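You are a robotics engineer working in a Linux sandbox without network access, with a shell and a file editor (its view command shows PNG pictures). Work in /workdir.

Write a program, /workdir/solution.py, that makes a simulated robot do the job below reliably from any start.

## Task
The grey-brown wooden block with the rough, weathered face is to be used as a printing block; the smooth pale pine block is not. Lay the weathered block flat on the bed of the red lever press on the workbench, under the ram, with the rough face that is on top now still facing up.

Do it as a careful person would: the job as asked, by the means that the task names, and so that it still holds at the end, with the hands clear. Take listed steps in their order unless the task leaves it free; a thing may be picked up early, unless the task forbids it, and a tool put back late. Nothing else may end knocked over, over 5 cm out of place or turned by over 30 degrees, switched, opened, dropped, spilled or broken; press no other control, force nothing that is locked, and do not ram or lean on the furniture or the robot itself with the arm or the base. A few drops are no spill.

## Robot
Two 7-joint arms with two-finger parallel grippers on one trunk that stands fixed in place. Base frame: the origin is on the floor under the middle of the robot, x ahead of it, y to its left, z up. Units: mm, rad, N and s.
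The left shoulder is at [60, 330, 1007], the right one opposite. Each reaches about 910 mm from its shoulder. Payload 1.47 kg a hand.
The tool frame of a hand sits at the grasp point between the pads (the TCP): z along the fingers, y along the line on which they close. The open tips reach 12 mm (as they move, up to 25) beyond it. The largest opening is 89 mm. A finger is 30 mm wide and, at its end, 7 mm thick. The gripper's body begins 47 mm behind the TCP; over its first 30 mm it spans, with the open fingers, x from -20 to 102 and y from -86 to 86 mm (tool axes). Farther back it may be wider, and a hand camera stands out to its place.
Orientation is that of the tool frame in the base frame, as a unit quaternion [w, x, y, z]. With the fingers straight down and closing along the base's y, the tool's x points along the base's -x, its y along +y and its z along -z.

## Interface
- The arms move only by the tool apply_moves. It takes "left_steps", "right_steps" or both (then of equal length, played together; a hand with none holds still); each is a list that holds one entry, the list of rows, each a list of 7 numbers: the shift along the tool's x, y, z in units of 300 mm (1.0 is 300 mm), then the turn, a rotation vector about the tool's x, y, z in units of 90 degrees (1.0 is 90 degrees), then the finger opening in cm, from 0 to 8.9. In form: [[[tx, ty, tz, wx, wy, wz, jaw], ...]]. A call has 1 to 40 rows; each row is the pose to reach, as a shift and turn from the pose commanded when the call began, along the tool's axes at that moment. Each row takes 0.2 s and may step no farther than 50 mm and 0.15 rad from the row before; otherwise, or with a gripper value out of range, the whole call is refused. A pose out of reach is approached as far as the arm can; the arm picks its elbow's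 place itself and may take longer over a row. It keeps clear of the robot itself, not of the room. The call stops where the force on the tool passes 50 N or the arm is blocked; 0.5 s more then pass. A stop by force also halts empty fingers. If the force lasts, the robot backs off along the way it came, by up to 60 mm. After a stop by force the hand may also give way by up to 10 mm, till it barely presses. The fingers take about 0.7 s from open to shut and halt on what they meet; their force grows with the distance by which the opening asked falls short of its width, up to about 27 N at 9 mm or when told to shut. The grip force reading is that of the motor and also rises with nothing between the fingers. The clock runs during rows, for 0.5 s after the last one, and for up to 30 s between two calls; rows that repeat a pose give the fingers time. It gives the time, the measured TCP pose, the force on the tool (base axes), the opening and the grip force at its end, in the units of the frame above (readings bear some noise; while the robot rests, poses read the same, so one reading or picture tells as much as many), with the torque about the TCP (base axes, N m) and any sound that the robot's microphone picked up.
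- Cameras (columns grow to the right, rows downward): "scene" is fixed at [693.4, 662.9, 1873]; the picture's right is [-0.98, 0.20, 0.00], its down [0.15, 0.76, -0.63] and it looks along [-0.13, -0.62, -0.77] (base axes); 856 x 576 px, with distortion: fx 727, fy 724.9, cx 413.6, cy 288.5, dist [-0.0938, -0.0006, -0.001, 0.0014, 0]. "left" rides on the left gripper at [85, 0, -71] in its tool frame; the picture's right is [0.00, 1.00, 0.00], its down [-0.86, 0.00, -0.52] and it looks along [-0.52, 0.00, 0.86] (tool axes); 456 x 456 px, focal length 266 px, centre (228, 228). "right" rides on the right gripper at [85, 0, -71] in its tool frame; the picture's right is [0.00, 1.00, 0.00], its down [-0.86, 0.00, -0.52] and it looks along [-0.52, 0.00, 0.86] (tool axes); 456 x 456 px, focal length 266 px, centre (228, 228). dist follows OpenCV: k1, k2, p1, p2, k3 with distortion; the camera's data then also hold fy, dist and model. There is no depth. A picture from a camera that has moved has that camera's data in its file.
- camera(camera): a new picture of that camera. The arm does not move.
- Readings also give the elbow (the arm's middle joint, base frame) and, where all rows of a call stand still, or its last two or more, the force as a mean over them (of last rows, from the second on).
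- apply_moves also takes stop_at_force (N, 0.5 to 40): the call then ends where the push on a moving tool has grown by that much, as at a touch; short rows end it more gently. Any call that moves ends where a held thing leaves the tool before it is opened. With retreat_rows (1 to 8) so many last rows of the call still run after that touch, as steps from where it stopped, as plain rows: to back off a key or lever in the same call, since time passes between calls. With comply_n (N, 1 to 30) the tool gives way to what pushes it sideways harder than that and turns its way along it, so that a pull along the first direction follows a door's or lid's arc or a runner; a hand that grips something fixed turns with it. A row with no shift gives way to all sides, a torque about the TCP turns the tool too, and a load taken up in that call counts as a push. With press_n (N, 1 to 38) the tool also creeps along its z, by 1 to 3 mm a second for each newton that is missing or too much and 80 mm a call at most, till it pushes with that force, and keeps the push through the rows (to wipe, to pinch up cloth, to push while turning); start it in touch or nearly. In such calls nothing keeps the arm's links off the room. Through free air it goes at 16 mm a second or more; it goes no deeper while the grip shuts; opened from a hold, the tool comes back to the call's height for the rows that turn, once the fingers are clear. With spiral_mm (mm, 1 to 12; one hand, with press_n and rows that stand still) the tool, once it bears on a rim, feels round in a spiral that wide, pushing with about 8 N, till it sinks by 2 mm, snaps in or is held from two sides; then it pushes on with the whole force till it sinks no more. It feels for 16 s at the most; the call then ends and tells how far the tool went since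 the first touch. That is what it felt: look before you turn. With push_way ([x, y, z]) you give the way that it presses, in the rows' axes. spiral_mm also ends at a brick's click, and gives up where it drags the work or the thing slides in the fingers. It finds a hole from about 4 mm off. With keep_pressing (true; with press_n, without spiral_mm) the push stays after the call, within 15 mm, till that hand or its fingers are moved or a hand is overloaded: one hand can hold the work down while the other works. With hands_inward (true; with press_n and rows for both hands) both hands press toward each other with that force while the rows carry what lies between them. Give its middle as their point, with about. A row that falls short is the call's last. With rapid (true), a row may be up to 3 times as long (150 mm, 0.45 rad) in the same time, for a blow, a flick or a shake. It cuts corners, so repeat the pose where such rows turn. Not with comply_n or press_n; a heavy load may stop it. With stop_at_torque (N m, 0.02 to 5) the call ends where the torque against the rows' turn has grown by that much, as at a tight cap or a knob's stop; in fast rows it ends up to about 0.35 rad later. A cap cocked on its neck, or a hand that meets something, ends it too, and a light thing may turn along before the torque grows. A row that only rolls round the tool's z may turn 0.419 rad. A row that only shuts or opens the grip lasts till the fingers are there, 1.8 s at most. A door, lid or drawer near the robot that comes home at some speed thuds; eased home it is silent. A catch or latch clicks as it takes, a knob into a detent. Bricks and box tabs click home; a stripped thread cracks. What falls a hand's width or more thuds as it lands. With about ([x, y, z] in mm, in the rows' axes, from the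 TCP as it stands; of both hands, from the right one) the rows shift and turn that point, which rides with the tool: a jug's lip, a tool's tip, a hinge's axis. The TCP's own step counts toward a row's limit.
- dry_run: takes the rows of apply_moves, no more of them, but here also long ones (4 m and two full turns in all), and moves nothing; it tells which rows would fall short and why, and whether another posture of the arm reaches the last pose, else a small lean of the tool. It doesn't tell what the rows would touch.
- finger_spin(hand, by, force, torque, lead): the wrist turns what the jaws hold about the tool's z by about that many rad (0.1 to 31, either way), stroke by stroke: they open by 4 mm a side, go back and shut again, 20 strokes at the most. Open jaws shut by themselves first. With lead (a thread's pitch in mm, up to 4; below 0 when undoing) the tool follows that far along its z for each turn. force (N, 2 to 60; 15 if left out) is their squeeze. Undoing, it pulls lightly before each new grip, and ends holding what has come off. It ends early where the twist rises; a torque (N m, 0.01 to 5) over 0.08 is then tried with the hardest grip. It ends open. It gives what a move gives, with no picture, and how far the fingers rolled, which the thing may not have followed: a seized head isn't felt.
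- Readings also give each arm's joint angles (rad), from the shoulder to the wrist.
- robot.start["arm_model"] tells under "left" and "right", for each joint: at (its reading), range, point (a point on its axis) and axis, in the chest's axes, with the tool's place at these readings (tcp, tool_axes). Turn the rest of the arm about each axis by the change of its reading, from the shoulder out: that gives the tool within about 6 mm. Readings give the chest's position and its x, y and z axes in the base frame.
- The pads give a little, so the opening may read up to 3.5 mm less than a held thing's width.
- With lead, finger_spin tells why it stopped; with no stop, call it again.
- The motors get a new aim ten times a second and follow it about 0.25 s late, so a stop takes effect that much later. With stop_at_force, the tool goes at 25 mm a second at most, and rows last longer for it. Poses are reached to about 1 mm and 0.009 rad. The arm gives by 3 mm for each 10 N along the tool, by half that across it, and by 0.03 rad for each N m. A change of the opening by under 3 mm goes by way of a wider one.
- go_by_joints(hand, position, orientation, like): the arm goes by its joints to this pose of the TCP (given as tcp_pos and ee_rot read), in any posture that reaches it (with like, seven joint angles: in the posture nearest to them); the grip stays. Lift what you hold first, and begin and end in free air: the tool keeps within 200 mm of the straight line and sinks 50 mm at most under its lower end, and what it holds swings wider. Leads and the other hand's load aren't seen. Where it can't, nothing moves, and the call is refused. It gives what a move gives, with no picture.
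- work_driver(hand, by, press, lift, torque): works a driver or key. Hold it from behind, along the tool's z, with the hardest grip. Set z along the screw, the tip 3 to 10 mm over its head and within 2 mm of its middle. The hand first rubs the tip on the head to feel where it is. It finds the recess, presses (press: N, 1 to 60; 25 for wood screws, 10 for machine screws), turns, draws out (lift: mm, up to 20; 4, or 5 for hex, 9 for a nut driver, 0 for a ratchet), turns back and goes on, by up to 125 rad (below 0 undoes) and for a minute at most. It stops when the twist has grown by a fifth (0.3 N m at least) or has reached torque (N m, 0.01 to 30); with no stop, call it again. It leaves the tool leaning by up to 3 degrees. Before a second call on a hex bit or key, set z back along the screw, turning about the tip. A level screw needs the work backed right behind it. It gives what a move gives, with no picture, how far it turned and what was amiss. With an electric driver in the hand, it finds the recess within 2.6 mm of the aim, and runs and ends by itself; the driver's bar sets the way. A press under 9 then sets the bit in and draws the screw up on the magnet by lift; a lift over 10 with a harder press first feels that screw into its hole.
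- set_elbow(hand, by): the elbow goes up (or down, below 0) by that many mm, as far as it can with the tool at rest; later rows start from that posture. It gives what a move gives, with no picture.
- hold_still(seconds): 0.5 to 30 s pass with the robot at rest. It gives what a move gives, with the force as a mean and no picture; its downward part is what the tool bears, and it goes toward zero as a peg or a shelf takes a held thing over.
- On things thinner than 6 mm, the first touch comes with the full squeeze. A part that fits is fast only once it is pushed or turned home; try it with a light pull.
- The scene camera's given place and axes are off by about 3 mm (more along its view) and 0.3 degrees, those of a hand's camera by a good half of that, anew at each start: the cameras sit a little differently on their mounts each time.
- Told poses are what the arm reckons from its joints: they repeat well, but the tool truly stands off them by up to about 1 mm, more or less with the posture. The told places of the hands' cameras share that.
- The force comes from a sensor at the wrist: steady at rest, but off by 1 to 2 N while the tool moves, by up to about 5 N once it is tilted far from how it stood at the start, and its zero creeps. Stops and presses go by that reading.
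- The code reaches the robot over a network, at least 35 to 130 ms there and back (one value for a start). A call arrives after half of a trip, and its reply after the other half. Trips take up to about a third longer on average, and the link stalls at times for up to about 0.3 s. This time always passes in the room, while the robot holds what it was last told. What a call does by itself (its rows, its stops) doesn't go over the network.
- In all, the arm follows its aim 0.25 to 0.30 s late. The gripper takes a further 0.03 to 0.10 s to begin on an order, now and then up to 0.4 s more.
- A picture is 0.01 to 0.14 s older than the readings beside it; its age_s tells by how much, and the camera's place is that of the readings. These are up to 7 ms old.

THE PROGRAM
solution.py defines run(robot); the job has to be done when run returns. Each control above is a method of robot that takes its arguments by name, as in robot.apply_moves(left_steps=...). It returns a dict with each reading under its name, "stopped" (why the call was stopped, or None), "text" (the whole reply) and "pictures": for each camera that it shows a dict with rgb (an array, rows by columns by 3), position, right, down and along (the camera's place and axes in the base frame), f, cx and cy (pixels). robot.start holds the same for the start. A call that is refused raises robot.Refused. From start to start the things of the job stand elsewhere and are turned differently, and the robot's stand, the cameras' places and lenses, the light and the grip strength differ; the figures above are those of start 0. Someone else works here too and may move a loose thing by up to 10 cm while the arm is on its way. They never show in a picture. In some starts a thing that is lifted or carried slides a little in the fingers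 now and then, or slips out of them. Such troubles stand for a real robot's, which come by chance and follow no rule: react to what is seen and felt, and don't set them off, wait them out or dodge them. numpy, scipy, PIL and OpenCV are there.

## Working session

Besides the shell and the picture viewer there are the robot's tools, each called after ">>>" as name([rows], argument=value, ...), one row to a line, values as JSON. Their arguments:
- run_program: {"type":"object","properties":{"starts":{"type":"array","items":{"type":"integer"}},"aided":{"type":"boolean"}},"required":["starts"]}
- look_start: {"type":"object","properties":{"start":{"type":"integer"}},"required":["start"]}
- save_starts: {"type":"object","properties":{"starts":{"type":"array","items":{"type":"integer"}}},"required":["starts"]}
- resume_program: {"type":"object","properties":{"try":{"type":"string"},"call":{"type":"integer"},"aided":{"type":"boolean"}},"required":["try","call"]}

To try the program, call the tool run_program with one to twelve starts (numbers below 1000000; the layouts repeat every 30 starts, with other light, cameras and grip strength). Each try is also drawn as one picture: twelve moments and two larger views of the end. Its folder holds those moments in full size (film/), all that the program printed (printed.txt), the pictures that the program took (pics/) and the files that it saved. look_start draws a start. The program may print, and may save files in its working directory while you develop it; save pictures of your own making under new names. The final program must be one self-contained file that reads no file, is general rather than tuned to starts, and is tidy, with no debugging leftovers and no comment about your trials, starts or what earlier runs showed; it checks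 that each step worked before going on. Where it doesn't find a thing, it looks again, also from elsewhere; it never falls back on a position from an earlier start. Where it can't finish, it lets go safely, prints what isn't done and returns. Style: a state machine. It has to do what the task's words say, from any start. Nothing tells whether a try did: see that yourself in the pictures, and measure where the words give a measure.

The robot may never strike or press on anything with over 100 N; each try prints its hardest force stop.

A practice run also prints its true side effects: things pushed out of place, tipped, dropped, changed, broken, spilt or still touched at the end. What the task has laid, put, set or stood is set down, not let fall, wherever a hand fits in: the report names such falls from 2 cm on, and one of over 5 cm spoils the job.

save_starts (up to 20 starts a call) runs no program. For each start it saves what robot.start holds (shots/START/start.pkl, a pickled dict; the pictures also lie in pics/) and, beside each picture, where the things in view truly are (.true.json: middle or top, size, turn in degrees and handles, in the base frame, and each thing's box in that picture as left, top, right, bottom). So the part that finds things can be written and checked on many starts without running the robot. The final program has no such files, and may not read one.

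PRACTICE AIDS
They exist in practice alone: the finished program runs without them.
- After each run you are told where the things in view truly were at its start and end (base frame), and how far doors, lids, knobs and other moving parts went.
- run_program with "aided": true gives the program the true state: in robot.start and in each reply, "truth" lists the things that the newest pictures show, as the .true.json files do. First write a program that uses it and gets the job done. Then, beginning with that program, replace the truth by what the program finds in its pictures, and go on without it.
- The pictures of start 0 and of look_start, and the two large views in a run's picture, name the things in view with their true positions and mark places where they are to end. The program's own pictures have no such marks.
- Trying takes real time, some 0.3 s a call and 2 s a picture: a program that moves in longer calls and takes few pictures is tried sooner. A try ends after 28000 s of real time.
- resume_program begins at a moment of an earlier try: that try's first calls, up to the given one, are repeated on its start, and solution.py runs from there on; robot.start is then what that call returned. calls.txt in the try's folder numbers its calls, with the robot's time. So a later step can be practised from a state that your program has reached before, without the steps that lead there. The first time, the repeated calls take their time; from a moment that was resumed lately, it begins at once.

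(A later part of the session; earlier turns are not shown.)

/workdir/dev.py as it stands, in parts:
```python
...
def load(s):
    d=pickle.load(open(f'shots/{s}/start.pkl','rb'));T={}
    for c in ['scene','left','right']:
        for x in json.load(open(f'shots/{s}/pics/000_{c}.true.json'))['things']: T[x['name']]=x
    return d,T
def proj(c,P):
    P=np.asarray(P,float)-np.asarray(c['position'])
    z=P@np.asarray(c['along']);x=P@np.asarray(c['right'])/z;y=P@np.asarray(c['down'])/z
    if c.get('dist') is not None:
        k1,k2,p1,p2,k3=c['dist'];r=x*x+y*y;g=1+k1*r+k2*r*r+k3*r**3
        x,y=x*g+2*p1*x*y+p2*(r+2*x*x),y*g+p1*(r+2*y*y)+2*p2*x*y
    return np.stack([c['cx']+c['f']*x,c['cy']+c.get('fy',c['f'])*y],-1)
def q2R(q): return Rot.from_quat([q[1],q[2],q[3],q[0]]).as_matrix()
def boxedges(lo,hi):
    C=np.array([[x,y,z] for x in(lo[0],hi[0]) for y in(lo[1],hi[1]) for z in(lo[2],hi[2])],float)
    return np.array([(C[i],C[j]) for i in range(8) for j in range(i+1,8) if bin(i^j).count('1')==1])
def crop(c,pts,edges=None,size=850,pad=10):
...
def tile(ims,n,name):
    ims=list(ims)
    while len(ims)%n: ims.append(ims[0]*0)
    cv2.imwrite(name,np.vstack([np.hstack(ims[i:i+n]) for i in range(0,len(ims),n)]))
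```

View /workdir/pics/m2.png

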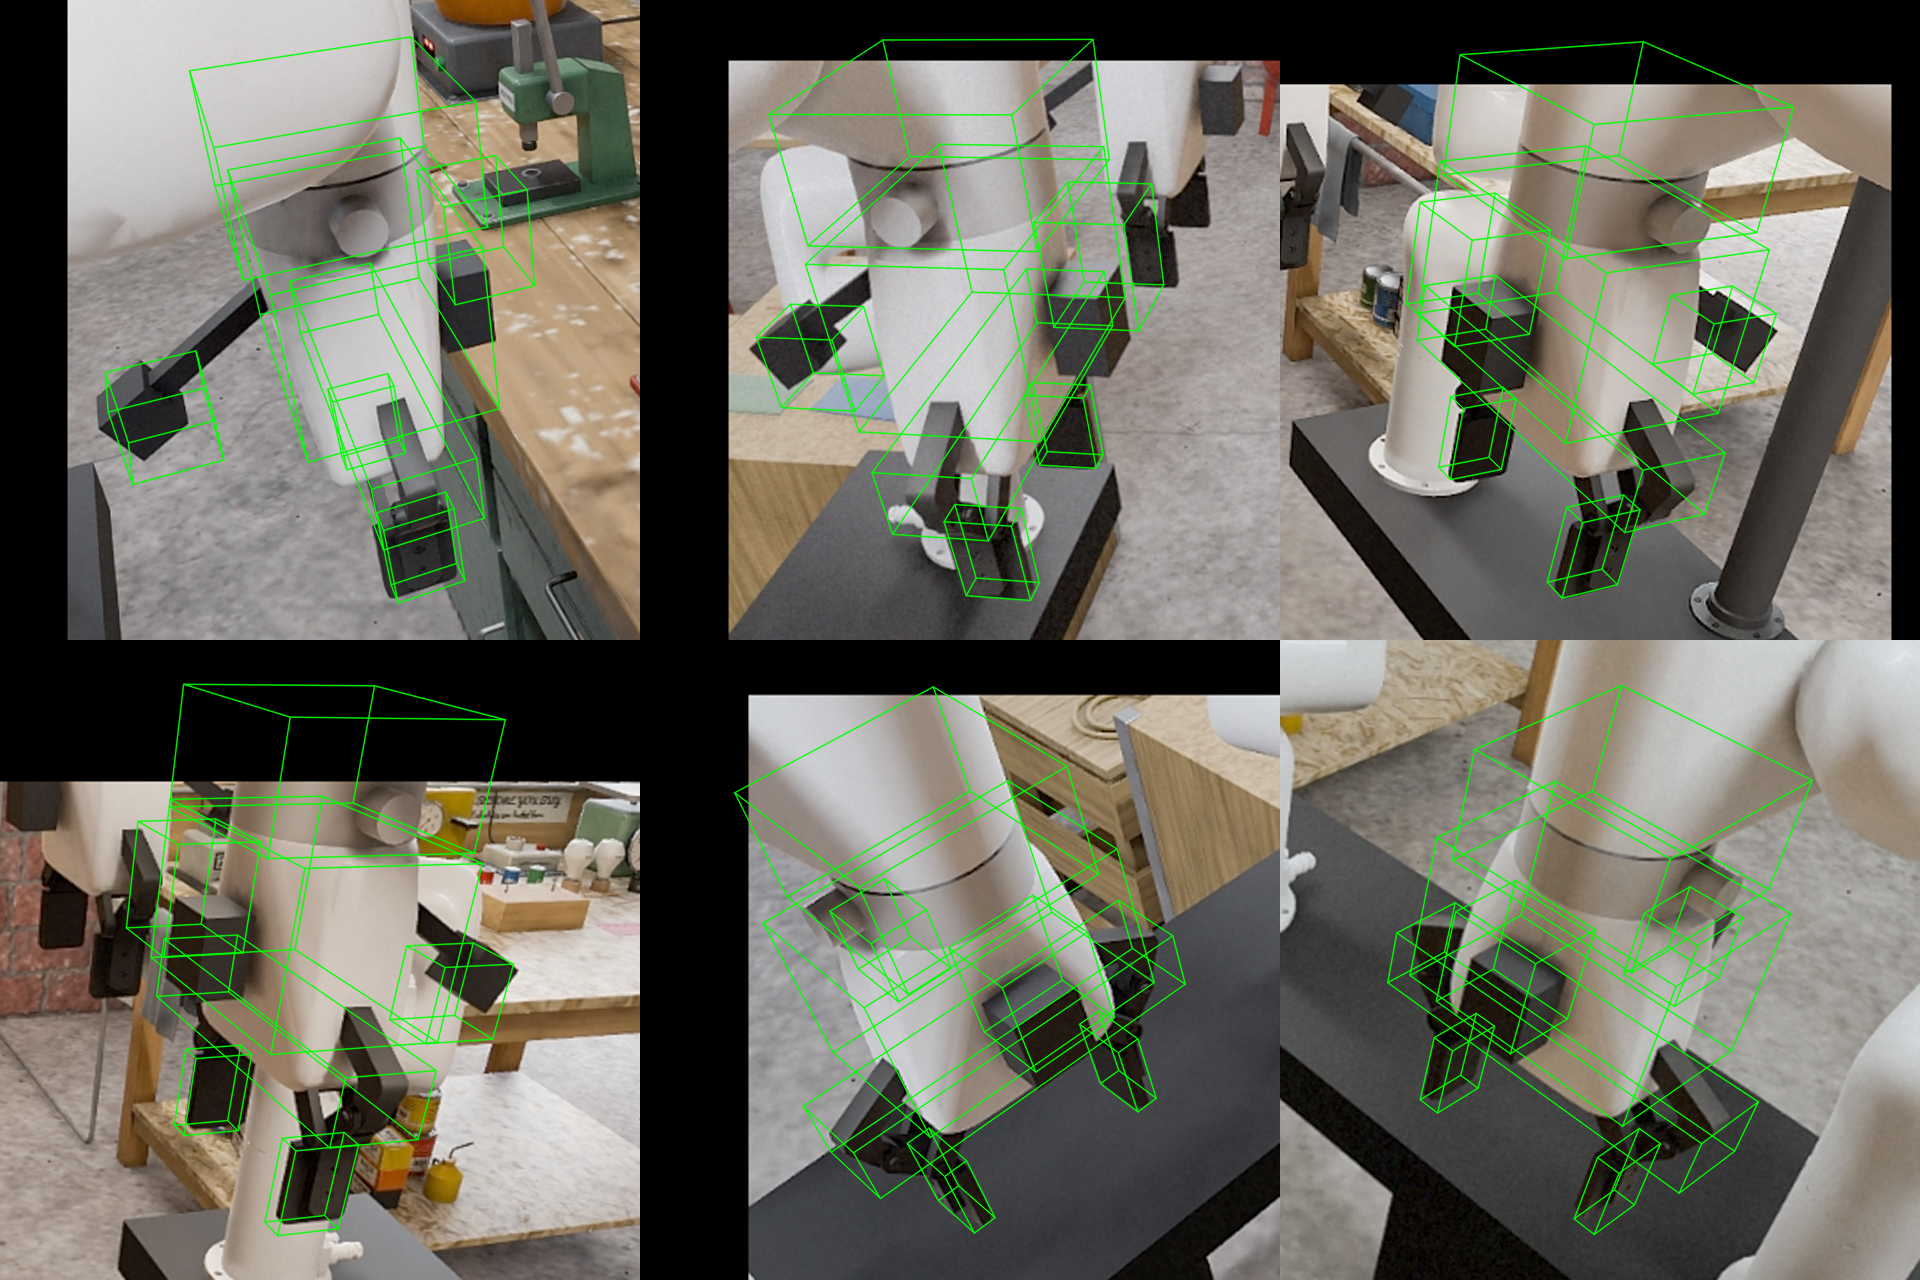

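```bash
cd /workdir; cat > solution.py <<'E'
import numpy as np, pickle
from scipy.spatial.transform import Rotation as Rot, Slerp
def ori(yaw,tilt):
    return (Rot.from_euler('z',yaw,degrees=True)*Rot.from_euler('y',180-tilt,degrees=True)).as_matrix()
def run(robot):
    st=dict(robot.start); log=[]
    def pose(h):
        q=st[h+'_ee_rot']; return np.array(st[h+'_tcp_pos']),Rot.from_quat([*q[1:],q[0]]).as_matrix()
    def rows(h,p,R,jaw=8.9):
        p0,R0=pose(h); d=R0.T@(np.array(p)-p0); w=Rot.from_matrix(R0.T@R).as_rotvec()
        n=int(max(np.linalg.norm(d)/35,np.linalg.norm(w)/.12))+1
        return [[list(d*k/n/300)+list(w*k/n/(np.pi/2))+[jaw] for k in range(1,n+1)]]
    def go(h,p,yaw,tilt,jaw=8.9,show=False):
        r=rows(h,p,ori(yaw,tilt),jaw)
        d=robot.dry_run(**{h+'_steps':r}); print('DRY',{k:v for k,v in d.items() if k!='pictures'})
        a=robot.apply_moves(**{h+'_steps':r}); st.update(a)
        if show: print(a.keys(),a['text'],a['pictures'].keys())
        print(h,p,yaw,tilt,'->',a['clock'],a['stopped'],a[h+'_tcp_pos'],a[h+'_joint angles'],a[h+'_elbow'],a[h+'_wrist_force'])
        log.append((h,p,yaw,tilt,a[h+'_joint angles'],a[h+'_tcp_pos'],a[h+'_ee_rot']))
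    go('left',[540,230,1200],0,15,show=True)
    c=robot.camera(camera='left'); print(c.keys(),c['text'])
    go('right',[540,-150,1200],0,15)
    robot.camera(camera='right');robot.camera(camera='scene')
    go('left',[330,330,1150],30,0)
    go('right',[560,-100,1000],0,35,7.2)
    robot.camera(camera='right');robot.camera(camera='scene')
    go('right',[560,-100,1000],20,35,5.8)
    robot.camera(camera='right');robot.camera(camera='scene')
    go('right',[560,-100,1000],40,35)
    go('right',[560,-100,1000],60,35)
    go('right',[560,-100,1000],0,35)
    go('right',[560,-100,1000],-45,35)
    go('right',[560,-100,1000],-90,35)
    robot.camera(camera='scene')
    go('right',[560,-100,1000],-90,0)
    go('right',[560,-100,1000],-180,0)
    go('right',[560,-100,1000],-180,-30)
    go('right',[600,-100,1000],-180,-58)
    robot.camera(camera='right');robot.camera(camera='scene')
    go('right',[620,100,1000],-180,-58,5.8)
    robot.camera(camera='right');robot.camera(camera='scene')
    go('right',[620,-100,1000],-140,-58)
    go('right',[750,-150,1000],-140,-30)
    go('right',[800,-150,1000],-140,0)
    pickle.dump((robot.start['arm_model'],log),open('log.pkl','wb'))
E
```

```text
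(no output)
```

>>> run_program(starts=[16], aided=true)

```text
start 16: the program ran to its end; ended at 38 s after 48 calls; force stops 0; side effects: none; picture: runs/002_start16/film.png
truly, at the start (base frame, mm): weathered block middle [639.0, -17.0, 874.0], turned -74.0 degrees; arbor press bed top [720.0, 150.0, 890.0], turned -90.0 degrees; vice jaw middle [533.0, -400.0, 937.0], slid to 0.0 (shut 0.0, open 33.0); steel block middle [620.0, -205.0, 890.0], turned 98.0 degrees; arbor press ram middle [720.0, 150.0, 1073.0], slid to -0.0 (shut 0.0, open 65.0); arbor press lever middle [719.0, 108.0, 1230.0], turned to -0.0 degrees (shut 0.0, open 80.0); vice handle middle [441.0, -400.0, 859.0], turned to 0.0 degrees (shut 0.0, open 1980.0); pine offcut middle [650.0, 295.0, 874.0], turned -180.0 degrees
truly, at the end (base frame, mm): weathered block middle [639.0, -17.0, 874.0], turned -74.0 degrees; arbor press bed top [720.0, 150.0, 890.0], turned -90.0 degrees; steel block middle [620.0, -205.0, 890.0], turned 98.0 degrees; oak board middle [950.0, -130.0, 870.0], turned 95.0 degrees; arbor press ram middle [720.0, 150.0, 1073.0], slid to -0.0 (shut 0.0, open 65.0); arbor press lever middle [719.0, 108.0, 1230.0], turned to -0.0 degrees (shut 0.0, open 80.0); bearing drawer middle [725.0, 130.0, 706.0], slid to 0.0 (shut 0.0, open 336.0); pine offcut middle [650.0, 295.0, 874.0], turned -180.0 degrees
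truly, parts that move: vice jaw slides from 0 (shut) to 33 (open) mm: 0 at the start, 0 to 0 on the way, 0 at the end; arbor press ram slides from 0 (shut) to 65 (open) mm: -0 at the start, -0 to -0 on the way, -0 at the end; arbor press lever turns from 0 (shut) to 80 (open) degrees: -0 at the start, -0 to -0 on the way, -0 at the end; vice handle turns from 0 (shut) to 1980 (open) degrees: 0 at the start, 0 to 0 on the way, 0 at the end; eyelet press lever turns from 0 (shut) to 70 (open) degrees: -0 at the start, -0 to -0 on the way, -0 at the end; bearing drawer slides from 0 (shut) to 336 (open) mm: 0 at the start, 0 to 0 on the way, 0 at the end
 'size': [200.0, 130.0, 20.0], 'yaw': 95.0, 'tilt': 0, 'foot_top_z': [860.0, 880.0]}, {'name': 'bearing drawer', 'centre': [725.0, 130.0, 706.0], 'handles': [[523.0, 130.0, 714.0]], 'moves': 'slides', 'axis': [-1.0, 0.0, 0.0], 'now': 0.0, 'shut_open': [0.0, 336.0]}, {'name': 'pine offcut', 'centre': [650.0, 295.0, 874.0], 'size': [120.0, 58.0, 28.0], 'yaw': -180.0, 'tilt': 0, 'foot_top_z': [860.0, 888.0]}]}
right [750, -150, 1000] -140 -30 -> 35.7 None [750.0, -149.3, 999.8] [2.505, -1.159, -1.593, 1.361, -1.178, 1.114, 0.038] [307.0, -447.9, 1123.1] [0.3, 0.0, 0.3]
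DRY {'stopped': None, 'text': 'right hand would fall short: row 3, 4, 5 (row 3: joint 1 at its end (1 is at the shoulder); short by 4.0 mm and 0.035 rad; no clear posture reaches the last pose from here; it does with the tool turned by [-0.052, -0.524, 0.0] rad about the base axes)', 'right hand would fall short': 'row 3, 4, 5 (row 3: joint 1 at its end (1 is at the shoulder); short by 4.0 mm and 0.035 rad; no clear posture reaches the last pose from here; it does with the tool turned by [-0.052, -0.524, 0.0] rad about the base axes)', 'truth': [{'name': 'weathered block', 'centre': [639.0, -17.0, 874.0], 'size': [120.0, 58.0, 28.0], 'yaw': -74.0, 'tilt': 0, 'foot_top_z': [860.0, 888.0]}, {'name': 'arbor press bed', 'top': [720.0, 150.0, 890.0], 'size': [116.0, 96.0], 'yaw': -90.0}, {'name': 'steel block', 'centre': [620.0, -205.0, 890.0], 'size': [140.0, 25.0, 60.0], 'yaw': 98.0, 'tilt': 0, 'foot_top_z': [860.0, 920.0]}, {'name': 'oak board', 'centre': [950.0, -130.0, 870.0], 'size': [200.0, 130.0, 20.0], 'yaw': 95.0, 'tilt': 0, 'foot_top_z': [860.0, 880.0]}, {'name': 'arbor press ram', 'centre': [720.0, 150.0, 1073.0], 'moves': 'slides', 'axis': [0.0, 0.0, -1.0], 'now': -0.0, 'shut_open': [0.0, 65.0]}, {'name': 'arbor press lever', 'centre': [719.0, 108.0, 1230.0], 'handles': [[703.0, 108.0, 1324.0]], 'moves': 'turns', 'axis': [0.0, -1.0, 0.0], 'pivot': [746.0, 108.0, 1073.0], 'now': -0.0, 'shut_open': [0.0, 80.0]}, {'name': 'bearing drawer', 'centre': [725.0, 130.0, 706.0], 'handles': [[523.0, 130.0, 714.0]], 'moves': 'slides', 'axis': [-1.0, 0.0, 0.0], 'now': 0.0, 'shut_open': [0.0, 336.0]}, {'name': 'pine offcut', 'centre': [650.0, 295.0, 874.0], 'size': [120.0, 58.0, 28.0], 'yaw': -180.0, 'tilt': 0, 'foot_top_z': [860.0, 888.0]}]}
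right [800, -150, 1000] -140 0 -> 37.8 None [775.4, -149.7, 999.1] [3.061, -1.173, -1.778, 0.534, -1.134, 1.566, -0.23] [338.0, -300.9, 1111.0] [0.0, 0.1, 0.0]
```

```bash
cd /workdir; sed -e "s/'truth'.*//" runs/002_start16/printed.txt | cut -c1-420; ls runs/002_start16 runs/002_start16/pics; head -20 runs/002_start16/calls.txt
```

```text
DRY {'stopped': None, 'text': 'every row is in reach', 'every row is in reach': '', 
dict_keys(['stopped', 'text', 'clock', 'left_tcp_pos', 'left_ee_rot', 'left_wrist_force', 'left_moment', 'left_finger_gap', 'left_grasp_force', 'left_joint angles', 'left_elbow', 'right_tcp_pos', 'right_ee_rot', 'right_wrist_force', 'right_moment', 'right_finger_gap', 'right_grasp_force', 'right_joint angles', 'right_elbow', "left joints allow a turn about the tool's z of", 'chest position', 'chest axes', 
left_tcp_pos: [540.7, 229.2, 1200.2]
left_ee_rot: [0.129, 0.002, 0.992, 0.001]
left_wrist_force: [0.5, -0.4, -0.4]
left_moment: [0.06, 0.02, 0.02]
left_finger_gap: 88.8
left_grasp_force: 0.1
left_joint angles: [1.073, -0.134, -0.752, 1.546, -0.173, 1.447, -2.831]
left_elbow: [90.9, 348.0, 1302.0]
right_tcp_pos: [362.8, -147.7, 1165.6]
right_ee_rot: [0.0, -0.001, 1.0, 0.0]
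right_wrist_force: [0.1, -0.1, -0.2]
right_moment: [0.01, 0.01, -0.01]
right_finger_gap: 88.8
right_grasp_force: 0.0
right_joint angles: [1.002, -0.391, -0.335, 1.827, -0.127, 1.686, -2.466]
right_elbow: [38.9, -395.0, 1297.0]
left joints allow a turn about the tool's z of: [0.175, -5.934]
chest position: [0.3, 0.0, 1007.0]
chest axes: [[1.0, 0.0, -0.0001], [0.0, 1.0, 0.0001], [0.0001, -0.0001, 1.0]] dict_keys([])
left [540, 230, 1200] 0 15 -> 2.0 None [540.7, 229.2, 1200.2] [1.073, -0.134, -0.752, 1.546, -0.173, 1.447, -2.831] [90.9, 348.0, 1302.0] [0.5, -0.4, -0.4]
dict_keys(['stopped', 'text', 'taken', 
DRY {'stopped': None, 'text': 'every row is in reach', 'every row is in reach': '', 
right [540, -150, 1200] 0 15 -> 4.0 None [540.2, -150.8, 1200.3] [0.906, -0.009, -0.497, 1.452, -0.108, 1.461, -2.735] [107.0, -311.1, 1299.8] [0.1, -0.4, -0.2]
DRY {'stopped': None, 'text': 'every row is in reach', 'every row is in reach': '', 
left [330, 330, 1150] 30 0 -> 6.3 None [328.5, 328.8, 1149.4] [0.815, -0.775, -0.436, 2.068, -0.311, 1.785, -2.187] [-40.9, 470.1, 1249.8] [0.0, -0.2, -0.3]
DRY {'stopped': None, 'text': 'every row is in reach', 'every row is in reach': '', 
right [560, -100, 1000] 0 35 -> 8.2 None [560.4, -99.2, 1001.3] [0.86, -0.059, -0.37, 2.21, -0.621, 0.517, -2.185] [95.0, -319.1, 1302.0] [-0.6, 0.0, 0.1]
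DRY {'stopped': None, 'text': 'every row is in reach', 'every row is in reach': '', 
right [560, -100, 1000] 20 35 -> 9.6 None [559.9, -100.9, 999.1] [0.902, -0.096, -0.471, 2.302, -0.283, 0.326, -2.829] [90.0, -330.0, 1302.8] [-0.2, 0.0, 0.0]
DRY {'stopped': None, 'text': 'every row is in reach', 'every row is in reach': '', 
right [560, -100, 1000] 40 35 -> 11.3 None [560.2, -100.2, 999.0] [1.831, -0.438, -1.393, 2.258, -0.578, 0.415, -3.042] [140.2, -428.8, 1276.1] [0.2, 0.0, -0.2]
DRY {'stopped': None, 'text': 'every row is in reach', 'every row is in reach': '', 
right [560, -100, 1000] 60 35 -> 12.6 None [559.7, -98.2, 1000.6] [2.14, -1.45, -1.236, 2.082, -1.34, 1.178, -3.061] [257.0, -547.3, 1058.9] [-0.1, 0.8, 0.2]
DRY {'stopped': None, 'text': 'every row is in reach', 'every row is in reach': '', 
right [560, -100, 1000] 0 35 -> 15.3 None [560.3, -101.9, 1000.0] [2.241, -1.019, -1.279, 2.124, -1.552, 1.358, -1.77] [249.1, -488.0, 1173.0] [-0.1, -0.1, 0.1]
DRY {'stopped': None, 'text': 'every row is in reach', 'every row is in reach': '', 
right [560, -100, 1000] -45 35 -> 17.4 None [560.2, -100.2, 999.7] [2.665, -0.799, -1.553, 1.773, -1.351, 1.723, -1.115] [269.9, -378.9, 1212.0] [0.0, -0.1, -0.2]
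DRY {'stopped': None, 'text': 'right hand would fall short: row 7 (row 7: joint 1 at its end (1 is at the shoulder); short by 1.0 mm and 0.105 rad; another posture of the arm reaches the last pose)', 'right hand would fall short': 'row 7 (row 7: joint 1 at its end (1 is at the shoulder); short by 1.0 mm and 0.105 rad; another posture of the arm reaches the last pose)', 
right [560, -100, 1000] -90 35 -> 19.4 None [559.7, -99.8, 1000.3] [3.061, -1.044, -1.604, 1.239, -1.408, 2.231, -0.627] [317.0, -298.0, 1152.9] [0.0, -0.1, 0.0]
DRY {'stopped': None, 'text': 'every row is in reach', 'every row is in reach': '', 
right [560, -100, 1000] -90 0 -> 21.4 None [559.3, -98.9, 1000.3] [2.62, -1.237, -1.257, 1.534, -1.236, 1.878, -0.454] [320.0, -422.0, 1118.1] [0.2, 0.0, -0.2]
DRY {'stopped': None, 'text': 'every row is in reach', 'every row is in reach': '', 
right [560, -100, 1000] -180 0 -> 24.9 None [560.3, -101.3, 999.7] [2.58, -1.101, -1.377, 1.538, -1.1, 1.761, 1.075] [305.0, -423.0, 1147.9] [0.0, -0.3, 0.0]
DRY {'stopped': None, 'text': 'every row is in reach', 'every row is in reach': '', 
right [560, -100, 1000] -180 -30 -> 26.7 None [560.4, -100.0, 999.9] [2.292, -1.072, -1.272, 2.058, -1.497, 1.431, 1.321] [262.9, -484.9, 1161.0] [-0.1, -0.3, -0.1]
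DRY {'stopped': None, 'text': 'every row is in reach', 'every row is in reach': '', 
right [600, -100, 1000] -180 -58 -> 28.4 None [600.0, -99.8, 1000.1] [2.213, -1.005, -1.386, 2.265, -2.073, 1.244, 1.639] [247.0, -493.1, 1172.0] [-0.3, -0.3, -0.1]
DRY {'stopped': None, 'text': 'every row is in reach', 'every row is in reach': '', 
right [620, 100, 1000] -180 -58 -> 31.2 None [620.0, 100.1, 1001.1] [3.002, -1.035, -1.676, 1.698, -2.072, 1.419, 1.658] [320.0, -314.0, 1151.9] [-0.2, -0.2, -0.3]
DRY {'stopped': None, 'text': 'every row is in reach', 'every row is in reach': '', 
right [620, -100, 1000] -140 -58 -> 34.0 None [619.8, -100.3, 999.4] [2.044, -1.21, -1.529, 2.15, -1.864, 0.506, 0.749] [231.1, -549.0, 1112.8] [0.0, 0.2, -0.1]
DRY {'stopped': None, 'text': 'every row is in reach', 'every row is in reach': '', 
right [750, -150, 1000] -140 -30 -> 35.7 None [750.0, -149.3, 999.8] [2.505, -1.159, -1.593, 1.361, -1.178, 1.114, 0.038] [307.0, -447.9, 1123.1] [0.3, 0.0, 0.3]
DRY {'stopped': None, 'text': 'right hand would fall short: row 3, 4, 5 (row 3: joint 1 at its end (1 is at the shoulder); short by 4.0 mm and 0.035 rad; no clear posture reaches the last pose from here; it does with the tool turned by [-0.052, -0.524, 0.0] rad about the base axes)', 'right hand would fall short': 'row 3, 4, 5 (row 3: joint 1 at its end (1 is at the shoulder); short by 4.0 mm and 0.035 rad; no clear 
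right [800, -150, 1000] -140 0 -> 37.8 None [775.4, -149.7, 999.1] [3.061, -1.173, -1.778, 0.534, -1.134, 1.566, -0.23] [338.0, -300.9, 1111.0] [0.0, 0.1, 0.0]
runs/002_start16:
calls.txt
film
film.png
log.pkl
pics
printed.txt
solution.py

runs/002_start16/pics:
000_left.json
000_left.png
000_right.json
000_right.png
000_scene.json
000_scene.png
003_left.json
003_left.png
006_right.json
006_right.png
007_scene.json
007_scene.png
012_right.json
012_right.png
013_scene.json
013_scene.png
016_right.json
016_right.png
017_scene.json
017_scene.png
029_scene.json
029_scene.png
039_right.json
039_right.png
040_scene.json
040_scene.png
043_right.json
043_right.png
044_scene.json
044_scene.png
1 0.1 s dry_run
2 2.0 s apply_moves
3 2.1 s camera
4 2.1 s dry_run
5 4.0 s apply_moves
6 4.1 s camera
7 4.2 s camera
8 4.3 s dry_run
9 6.3 s apply_moves
10 6.4 s dry_run
11 8.2 s apply_moves
12 8.2 s camera
13 8.3 s camera
14 8.4 s dry_run
15 9.6 s apply_moves
16 9.7 s camera
17 9.8 s camera
18 9.9 s dry_run
19 11.3 s apply_moves
20 11.4 s dry_run
```

View /workdir/runs/002_start16/film.png

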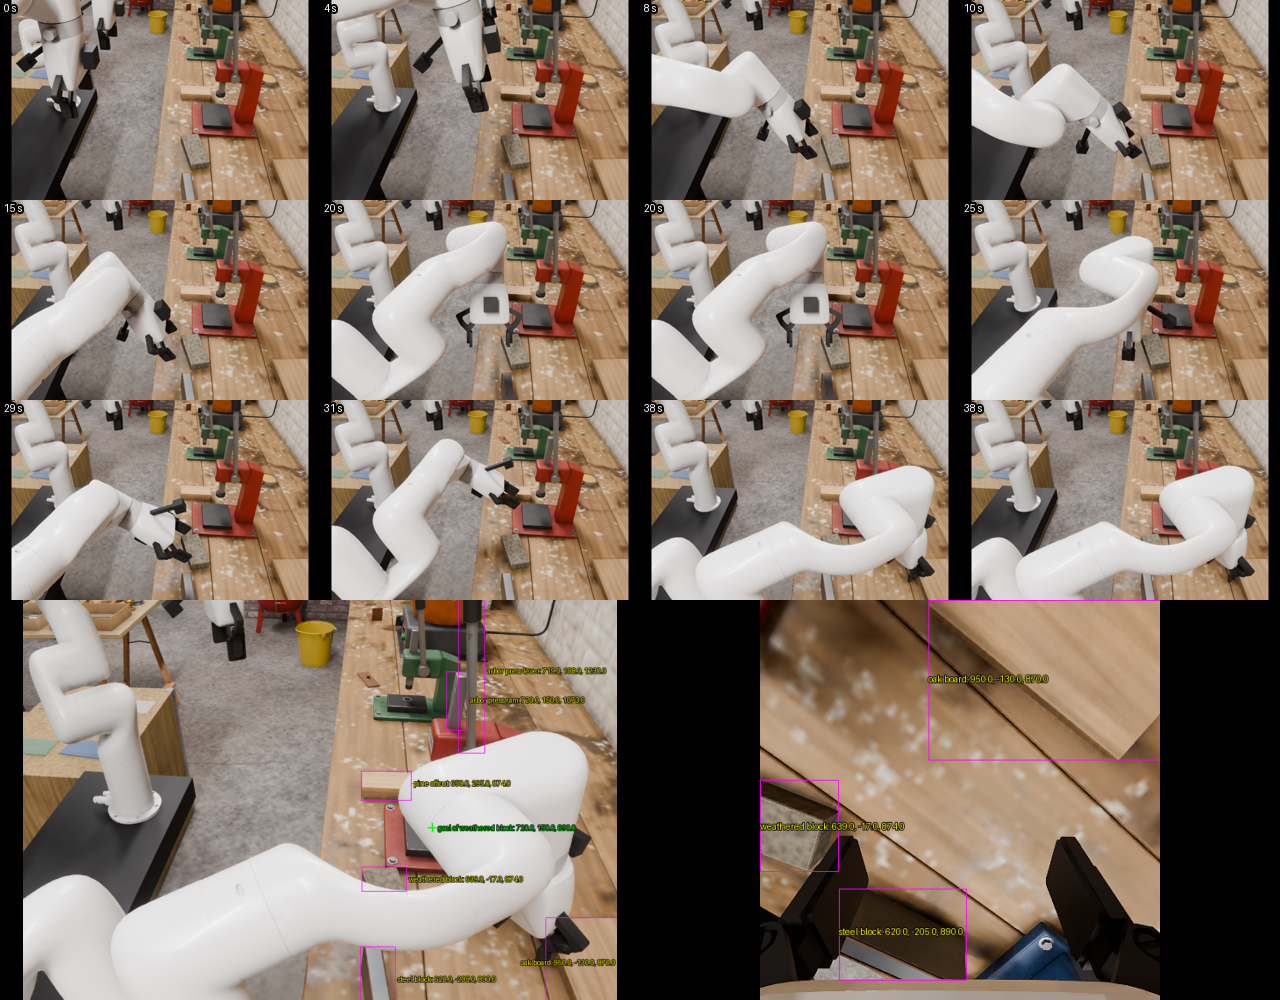

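```bash
cd /workdir; cat >> dev.py <<'E'
def pic(path):
    c=json.load(open(path+'.json'));c['rgb']=cv2.imread(path+'.png')[:,:,::-1].copy()
    for k in ['position','right','down','along']: c[k]=np.array(c[k])
    return c
E
cat > k1.py <<'E'
from dev import *
M,log=pickle.load(open('runs/002_start16/log.pkl','rb'))
def fk(m,q):
    R=np.eye(3);t=np.array([0,0,1007.]);P=[];A=[]
    for p,a,d in zip(np.array(m['point']),np.array(m['axis']),q-np.array(m['at'])):
        P.append(R@p+t);A.append(R@a);r=Rot.from_rotvec(a*d).as_matrix();t=t+R@(p-r@p);R=R@r
    return R@m['tcp']+t,R@np.array(m['tool_axes']).T,np.array(P),np.array(A)
def ori(yaw,tilt): return (Rot.from_euler('z',yaw,degrees=True)*Rot.from_euler('y',180-tilt,degrees=True)).as_matrix()
Q={h:np.array(M[h]['at']) for h in M}
np.set_printoptions(precision=2,suppress=True,linewidth=200)
for h,p,yaw,tilt,qa,pa,ra in log:
    q=Q[h].copy();p0,R0,_,_=fk(M[h],q);R=ori(yaw,tilt);w=Rot.from_matrix(R0.T@R).as_rotvec();rg=np.array(M[h]['range'])
    for s in np.linspace(0,1,20):
        pt=p0+(np.array(p)-p0)*s;Rt=R0@Rot.from_rotvec(w*s).as_matrix()
        for it in range(20):
            pc,Rc,P,A=fk(M[h],q);J=np.vstack([np.cross(A,pc-P).T/300,A.T]);e=np.r_[(pt-pc)/300,Rot.from_matrix(Rt@Rc.T).as_rotvec()]
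            q=np.clip(q+J.T@np.linalg.solve(J@J.T+1e-4*np.eye(6),e),rg[:,0],rg[:,1])
    pc,Rc,P,A=fk(M[h],np.array(qa))
    print(h,yaw,tilt,q-qa,'fkerr',pc-pa,Rot.from_matrix(Rc.T@q2R(ra)).magnitude().round(4),P[3],P[4]);Q[h]=np.array(qa)
D='runs/002_start16/pics/'
tile([cv2.resize(cv2.imread(D+n+'.png'),None,fx=1.3,fy=1.3) for n in ['003_left','006_right','012_right','016_right','039_right','043_right']],3,'pics/a.png')
B=[((-15,36,-30),(15,46,17)),((-15,-46,-30),(15,-36,17)),((-20,-80,-77),(20,80,-47)),((-38,-55,-150),(38,55,-77)),((-58,-17,-118),(-35,17,-82)),((76,-13,-98),(111,13,-62)),((-45,-45,-290),(45,45,-150))]
E=np.vstack([boxedges(*b) for b in B]);ims=[]
for n,i in [('013',3),('017',4),('029',9),('040',13)]:
    W=E@q2R(log[i][6]).T+log[i][5]
    ims.append(crop(pic(D+n+'_scene'),W.reshape(-1,3),W,size=700,pad=25))
tile(ims,2,'pics/b.png')
E
python3 k1.py
```

```text
Traceback (most recent call last):
  File "/workdir/k1.py", line 19, in <module>
    print(h,yaw,tilt,q-qa,'fkerr',pc-pa,Rot.from_matrix(Rc.T@q2R(ra)).magnitude().round(4),P[3],P[4]);Q[h]=np.array(qa)
                                        ^^^^^^^^^^^^^^^^^^^^^^^^^^^^^^^^^^^^^^^^^^^^^^^
AttributeError: 'float' object has no attribute 'round'
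```

View /workdir/pics/a.png

```text
The path /workdir/pics/a.png does not exist. Please provide a valid path.
```

View /workdir/pics/b.png

```text
The path /workdir/pics/b.png does not exist. Please provide a valid path.
```

```bash
cd /workdir; sed -i 's/Rot.from_matrix(Rc.T@q2R(ra)).magnitude().round(4)/round(Rot.from_matrix(Rc.T@q2R(ra)).magnitude(),4)/' k1.py; python3 k1.py
```

```text
left 0 15 [ 0.03 -0.01 -0.02  0.01 -0.01 -0.    0.01] fkerr [-0.14  0.36  0.63] 0.0008 [  90.92  348.16 1302.48] [ 407.52  252.81 1420.91]
right 0 15 [ 0.03 -0.   -0.02  0.   -0.   -0.    0.  ] fkerr [-0.23  0.09 -0.65] 0.003 [ 106.58 -311.19 1300.38] [ 409.55 -180.5  1420.52]
left 30 0 [-0.    0.01 -0.   -0.01  0.    0.   -0.01] fkerr [0.58 0.07 0.05] 0.0026 [ -41.2   469.68 1249.58] [ 258.58  359.83 1395.93]
right 0 35 [ 0.03 -0.   -0.03  0.   -0.01 -0.    0.01] fkerr [-0.04 -0.32 -0.86] 0.0021 [  95.02 -318.45 1302.36] [ 383.49 -161.42 1178.11]
right 20 35 [ 0.01 -0.   -0.01 -0.    0.02  0.   -0.02] fkerr [-0.35 -0.05 -0.72] 0.0012 [  90.19 -330.26 1303.12] [ 378.23 -190.32 1159.06]
right 40 35 [-0.   -0.    0.   -0.    0.01  0.01 -0.01] fkerr [ 0.62 -0.2   0.19] 0.0023 [ 139.78 -428.62 1276.28] [ 408.26 -236.1  1157.28]
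right 60 35 [-0.04  0.12 -0.05  0.01  0.08 -0.09  0.01] fkerr [-0.09 -0.02  0.1 ] 0.0026 [ 257.43 -546.5  1059.46] [ 464.58 -280.33 1157.18]
right 0 35 [ 0.01 -0.02  0.    0.   -0.02  0.01  0.01] fkerr [0.12 0.21 0.45] 0.0018 [ 249.48 -488.06 1173.48] [ 407.38 -175.15 1195.03]
right -45 35 [-0.  0. -0.  0.  0. -0.  0.] fkerr [0.01 0.04 0.04] 0.0007 [ 270.08 -379.33 1212.02] [ 431.83  -67.79 1221.44]
right -90 35 [-0.01  0.03 -0.09 -0.09  0.08 -0.    0.05] fkerr [ 0.1  -0.23 -0.56] 0.0037 [ 317.53 -298.11 1152.82] [ 505.81  -13.95 1237.14]
right -90 0 [ 0.   -0.    0.   -0.01  0.    0.   -0.  ] fkerr [ 0.05 -0.24 -0.23] 0.0024 [ 320.29 -421.95 1118.33] [ 525.18 -167.33 1246.78]
right -180 0 [ 0.   -0.01  0.01  0.   -0.    0.   -0.  ] fkerr [ 0.38 -0.01  0.43] 0.0023 [ 304.69 -423.04 1148.68] [ 524.13 -167.19 1247.13]
right -180 -30 [-0.  0.  0.  0. -0.  0.  0.] fkerr [-0.42  0.37 -0.12] 0.0023 [ 262.7  -484.51 1160.75] [ 421.21 -174.22 1204.38]
right -180 -58 [ 0.   -0.01  0.    0.   -0.    0.01 -0.  ] fkerr [ 0.2  -0.09  0.44] 0.002 [ 246.39 -492.96 1172.24] [ 393.51 -176.28 1135.18]
right -180 -58 [ 0.  0. -0.  0.  0. -0.  0.] fkerr [ 0.7  -0.51 -0.25] 0.001 [ 319.52 -313.69 1151.86] [ 414.94   23.93 1137.32]
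right -140 -58 [ 0.   -0.    0.   -0.    0.01  0.   -0.01] fkerr [ 0.29 -0.33 -0.64] 0.0024 [ 231.3  -549.37 1112.51] [ 469.46 -293.13 1082.05]
right -140 -30 [-0.   -0.    0.01  0.   -0.01  0.    0.  ] fkerr [-0.25  0.28 -0.56] 0.0021 [ 307.5  -447.63 1123.23] [ 607.71 -273.17 1175.58]
right -140 0 [-0.01 -0.85  4.83  2.56 -0.83  1.54 -2.82] fkerr [-0.31 -0.21 -0.24] 0.002 [ 337.53 -300.82 1110.56] [ 661.74 -221.38 1219.6 ]
```

View /workdir/pics/a.png

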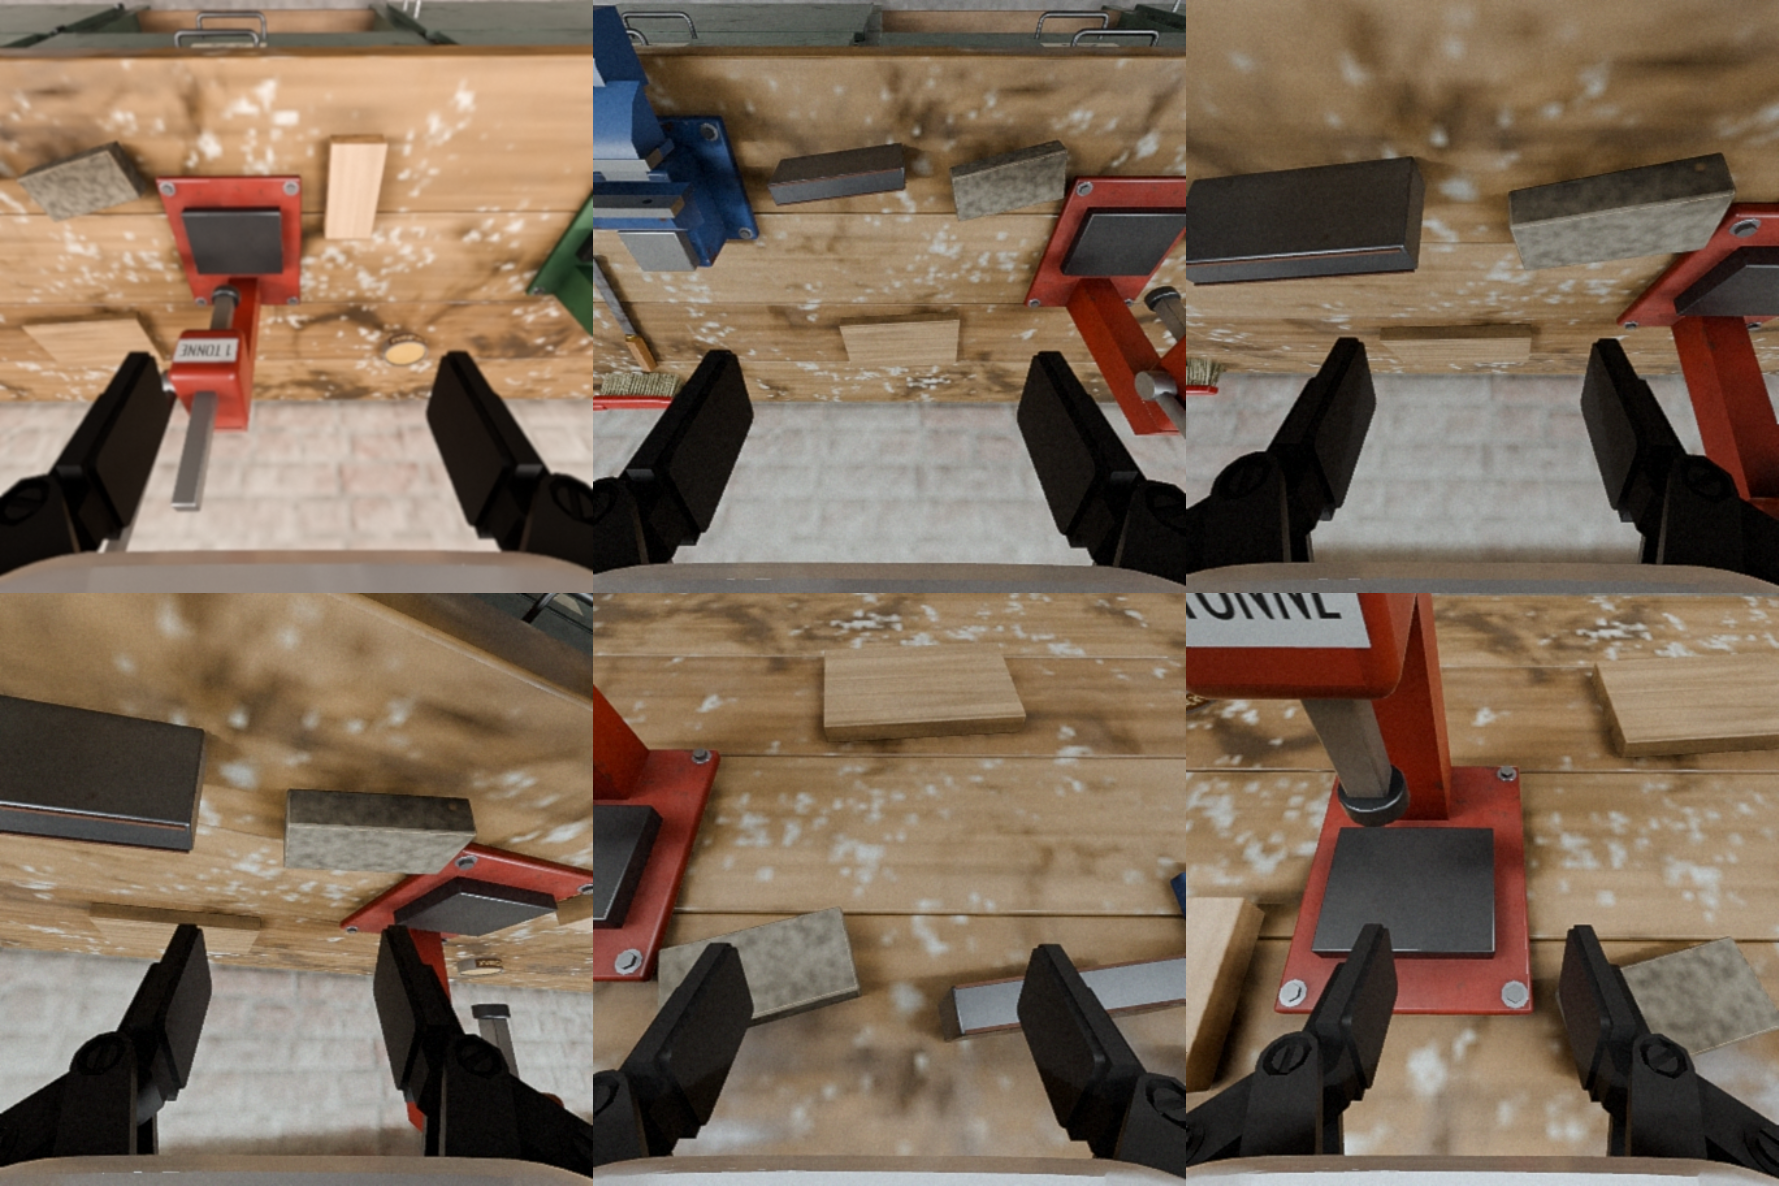

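View /workdir/pics/b.png

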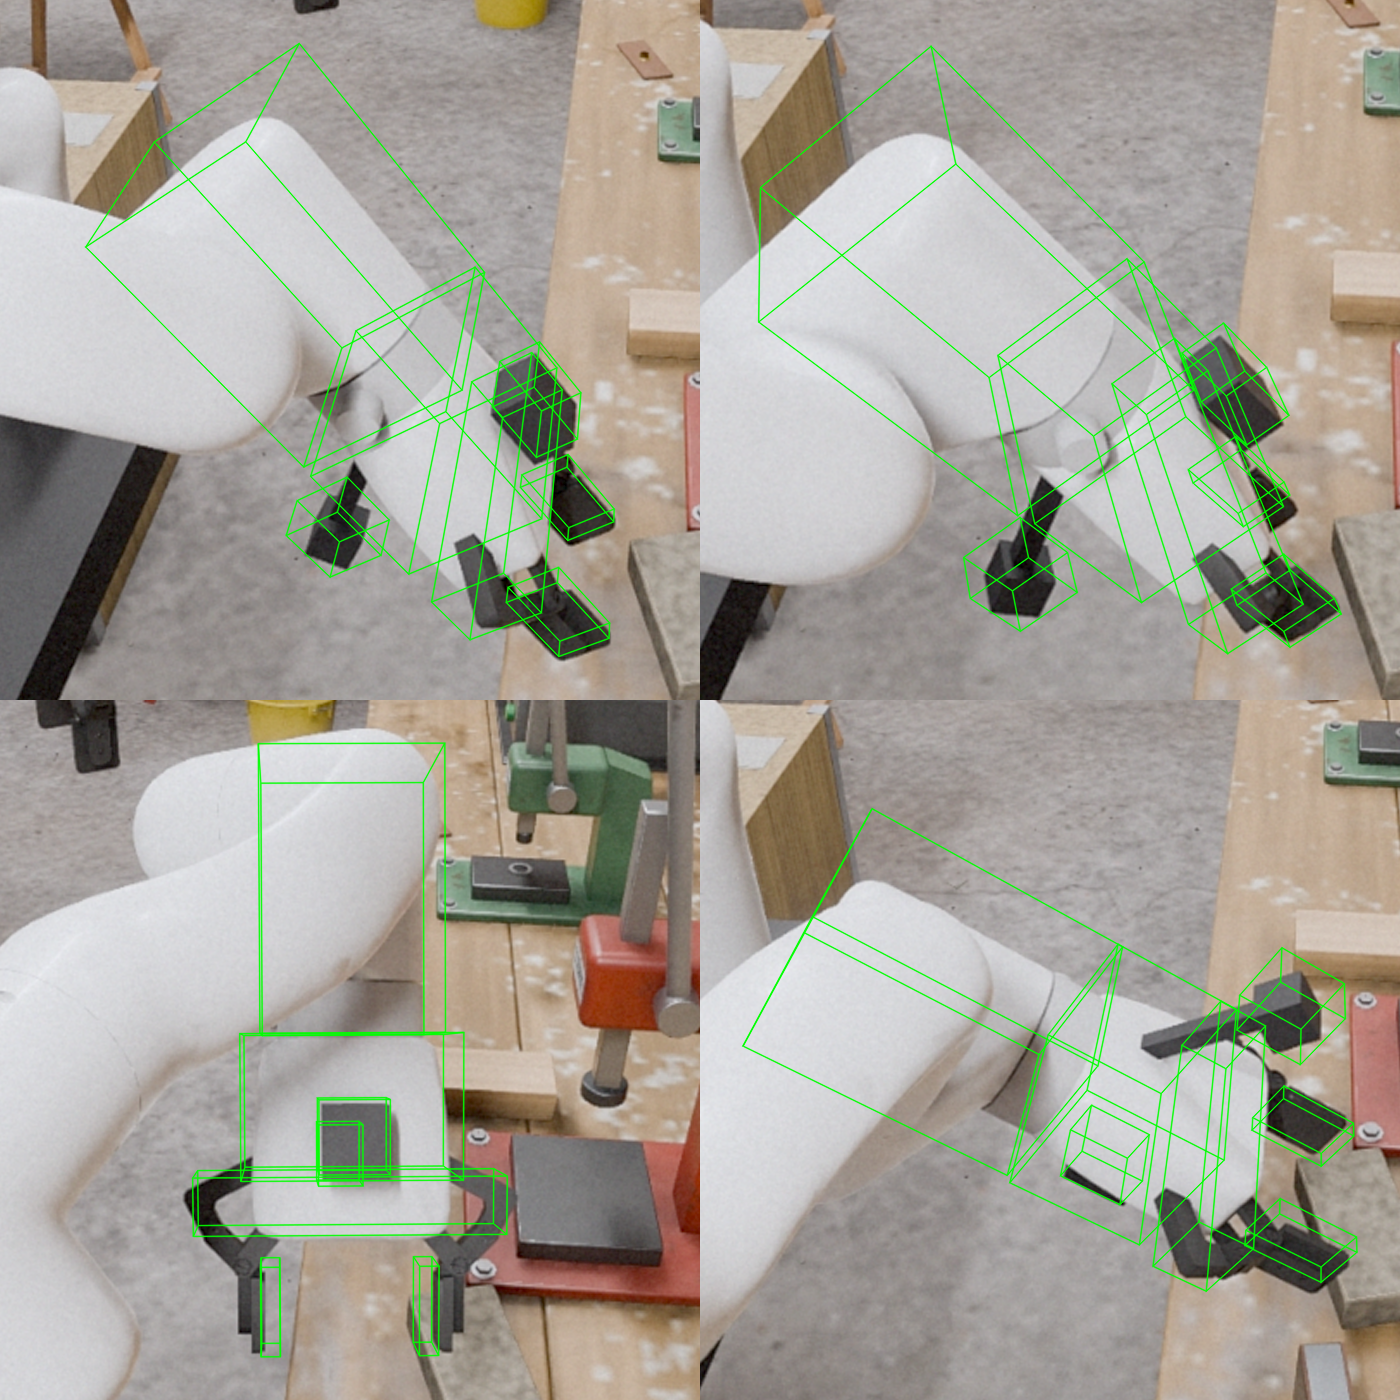

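```bash
cd /workdir; cat > m3.py <<'E'
from dev import *
B=[((-50,-60,-16),(50,60,0)),((-85,-80,-30),(135,80,-16)),((66,-25,-16),(116,25,212)),((-30,-28,152),(68,28,214))]
V=[((-65,-70,0),(65,70,16)),((-150,-42,0),(60,42,90)),((-105,-62,70),(-5,62,135)),((-240,-15,-30),(-150,15,65))]
E=np.vstack([boxedges(*b) for b in B]);EV=np.vstack([boxedges(*b) for b in V])+[-100,-550,-30]
edge=np.array([[(-200,y,-30),(-200,y+50,-30)] for y in range(-700,300,50)])
ims=[]
for s in [4,6,9,17,2,18]:
    d,T=load(s);o=np.array(T['arbor press bed']['top']);c=d['pictures']['scene']
    ims.append(crop(c,EV.reshape(-1,3)+o,np.vstack([EV,edge])+o,size=500))
for s in [16,6,12]:
    d,T=load(s);o=np.array(T['arbor press bed']['top']);c=d['pictures']['scene']
    ims.append(crop(c,E.reshape(-1,3)+o,np.vstack([E,edge])+o,size=500))
tile(ims,3,'pics/a.png')
M,log=pickle.load(open('runs/002_start16/log.pkl','rb'))
def fk(m,q):
    R=np.eye(3);t=np.array([0,0,1007.]);P=[];A=[]
    for p,a,d in zip(np.array(m['point']),np.array(m['axis']),q-np.array(m['at'])):
        P.append(R@p+t);A.append(R@a);r=Rot.from_rotvec(a*d).as_matrix();t=t+R@(p-r@p);R=R@r
    return R@m['tcp']+t,R@np.array(m['tool_axes']).T,np.array(P),np.array(A)
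def draw(c,m,q,im):
    p,R,P,A=fk(m,np.array(q));w=P[4];f=A[4]*np.sign(A[4]@(w-P[3]))
    S=[(w,45,0),(w+60*A[5],45,1),(w+50*A[5]-80*f,45,1),(w-160*f,45,0),(w-250*f,48,0),(w-330*f,50,0),(P[3],55,0),(P[3]+60*A[3],50,2),(p-R[:,2]*255,45,0),(p-R[:,2]*200,43,0),(p-R[:,2]*150,40,0),(P[0],60,0)]
    for x,r,k in S:
        z=(x-c['position'])@c['along']
        if z>100: cv2.circle(im,tuple(np.clip(proj(c,x),-5000,5000).astype(int).tolist()),int(r*c['f']/z),[(0,255,0),(0,0,255),(255,0,0)][k],1)
    return im
ims=[];D='runs/002_start16/pics/'
for n,i in [('029',9),('044',14)]:
    c=pic(D+n+'_scene');ims.append(draw(c,M['right'],log[i][4],c['rgb'][:,:,::-1].copy()))
for s in [0,5]:
    d,T=load(s);c=d['pictures']['scene'];im=c['rgb'][:,:,::-1].copy()
    for h in['left','right']: draw(c,d['arm_model'][h],d[h+'_joint angles'],im)
    ims.append(im)
tile(ims,2,'pics/b.png')
E
python3 m3.py
```

```text
(no output)
```

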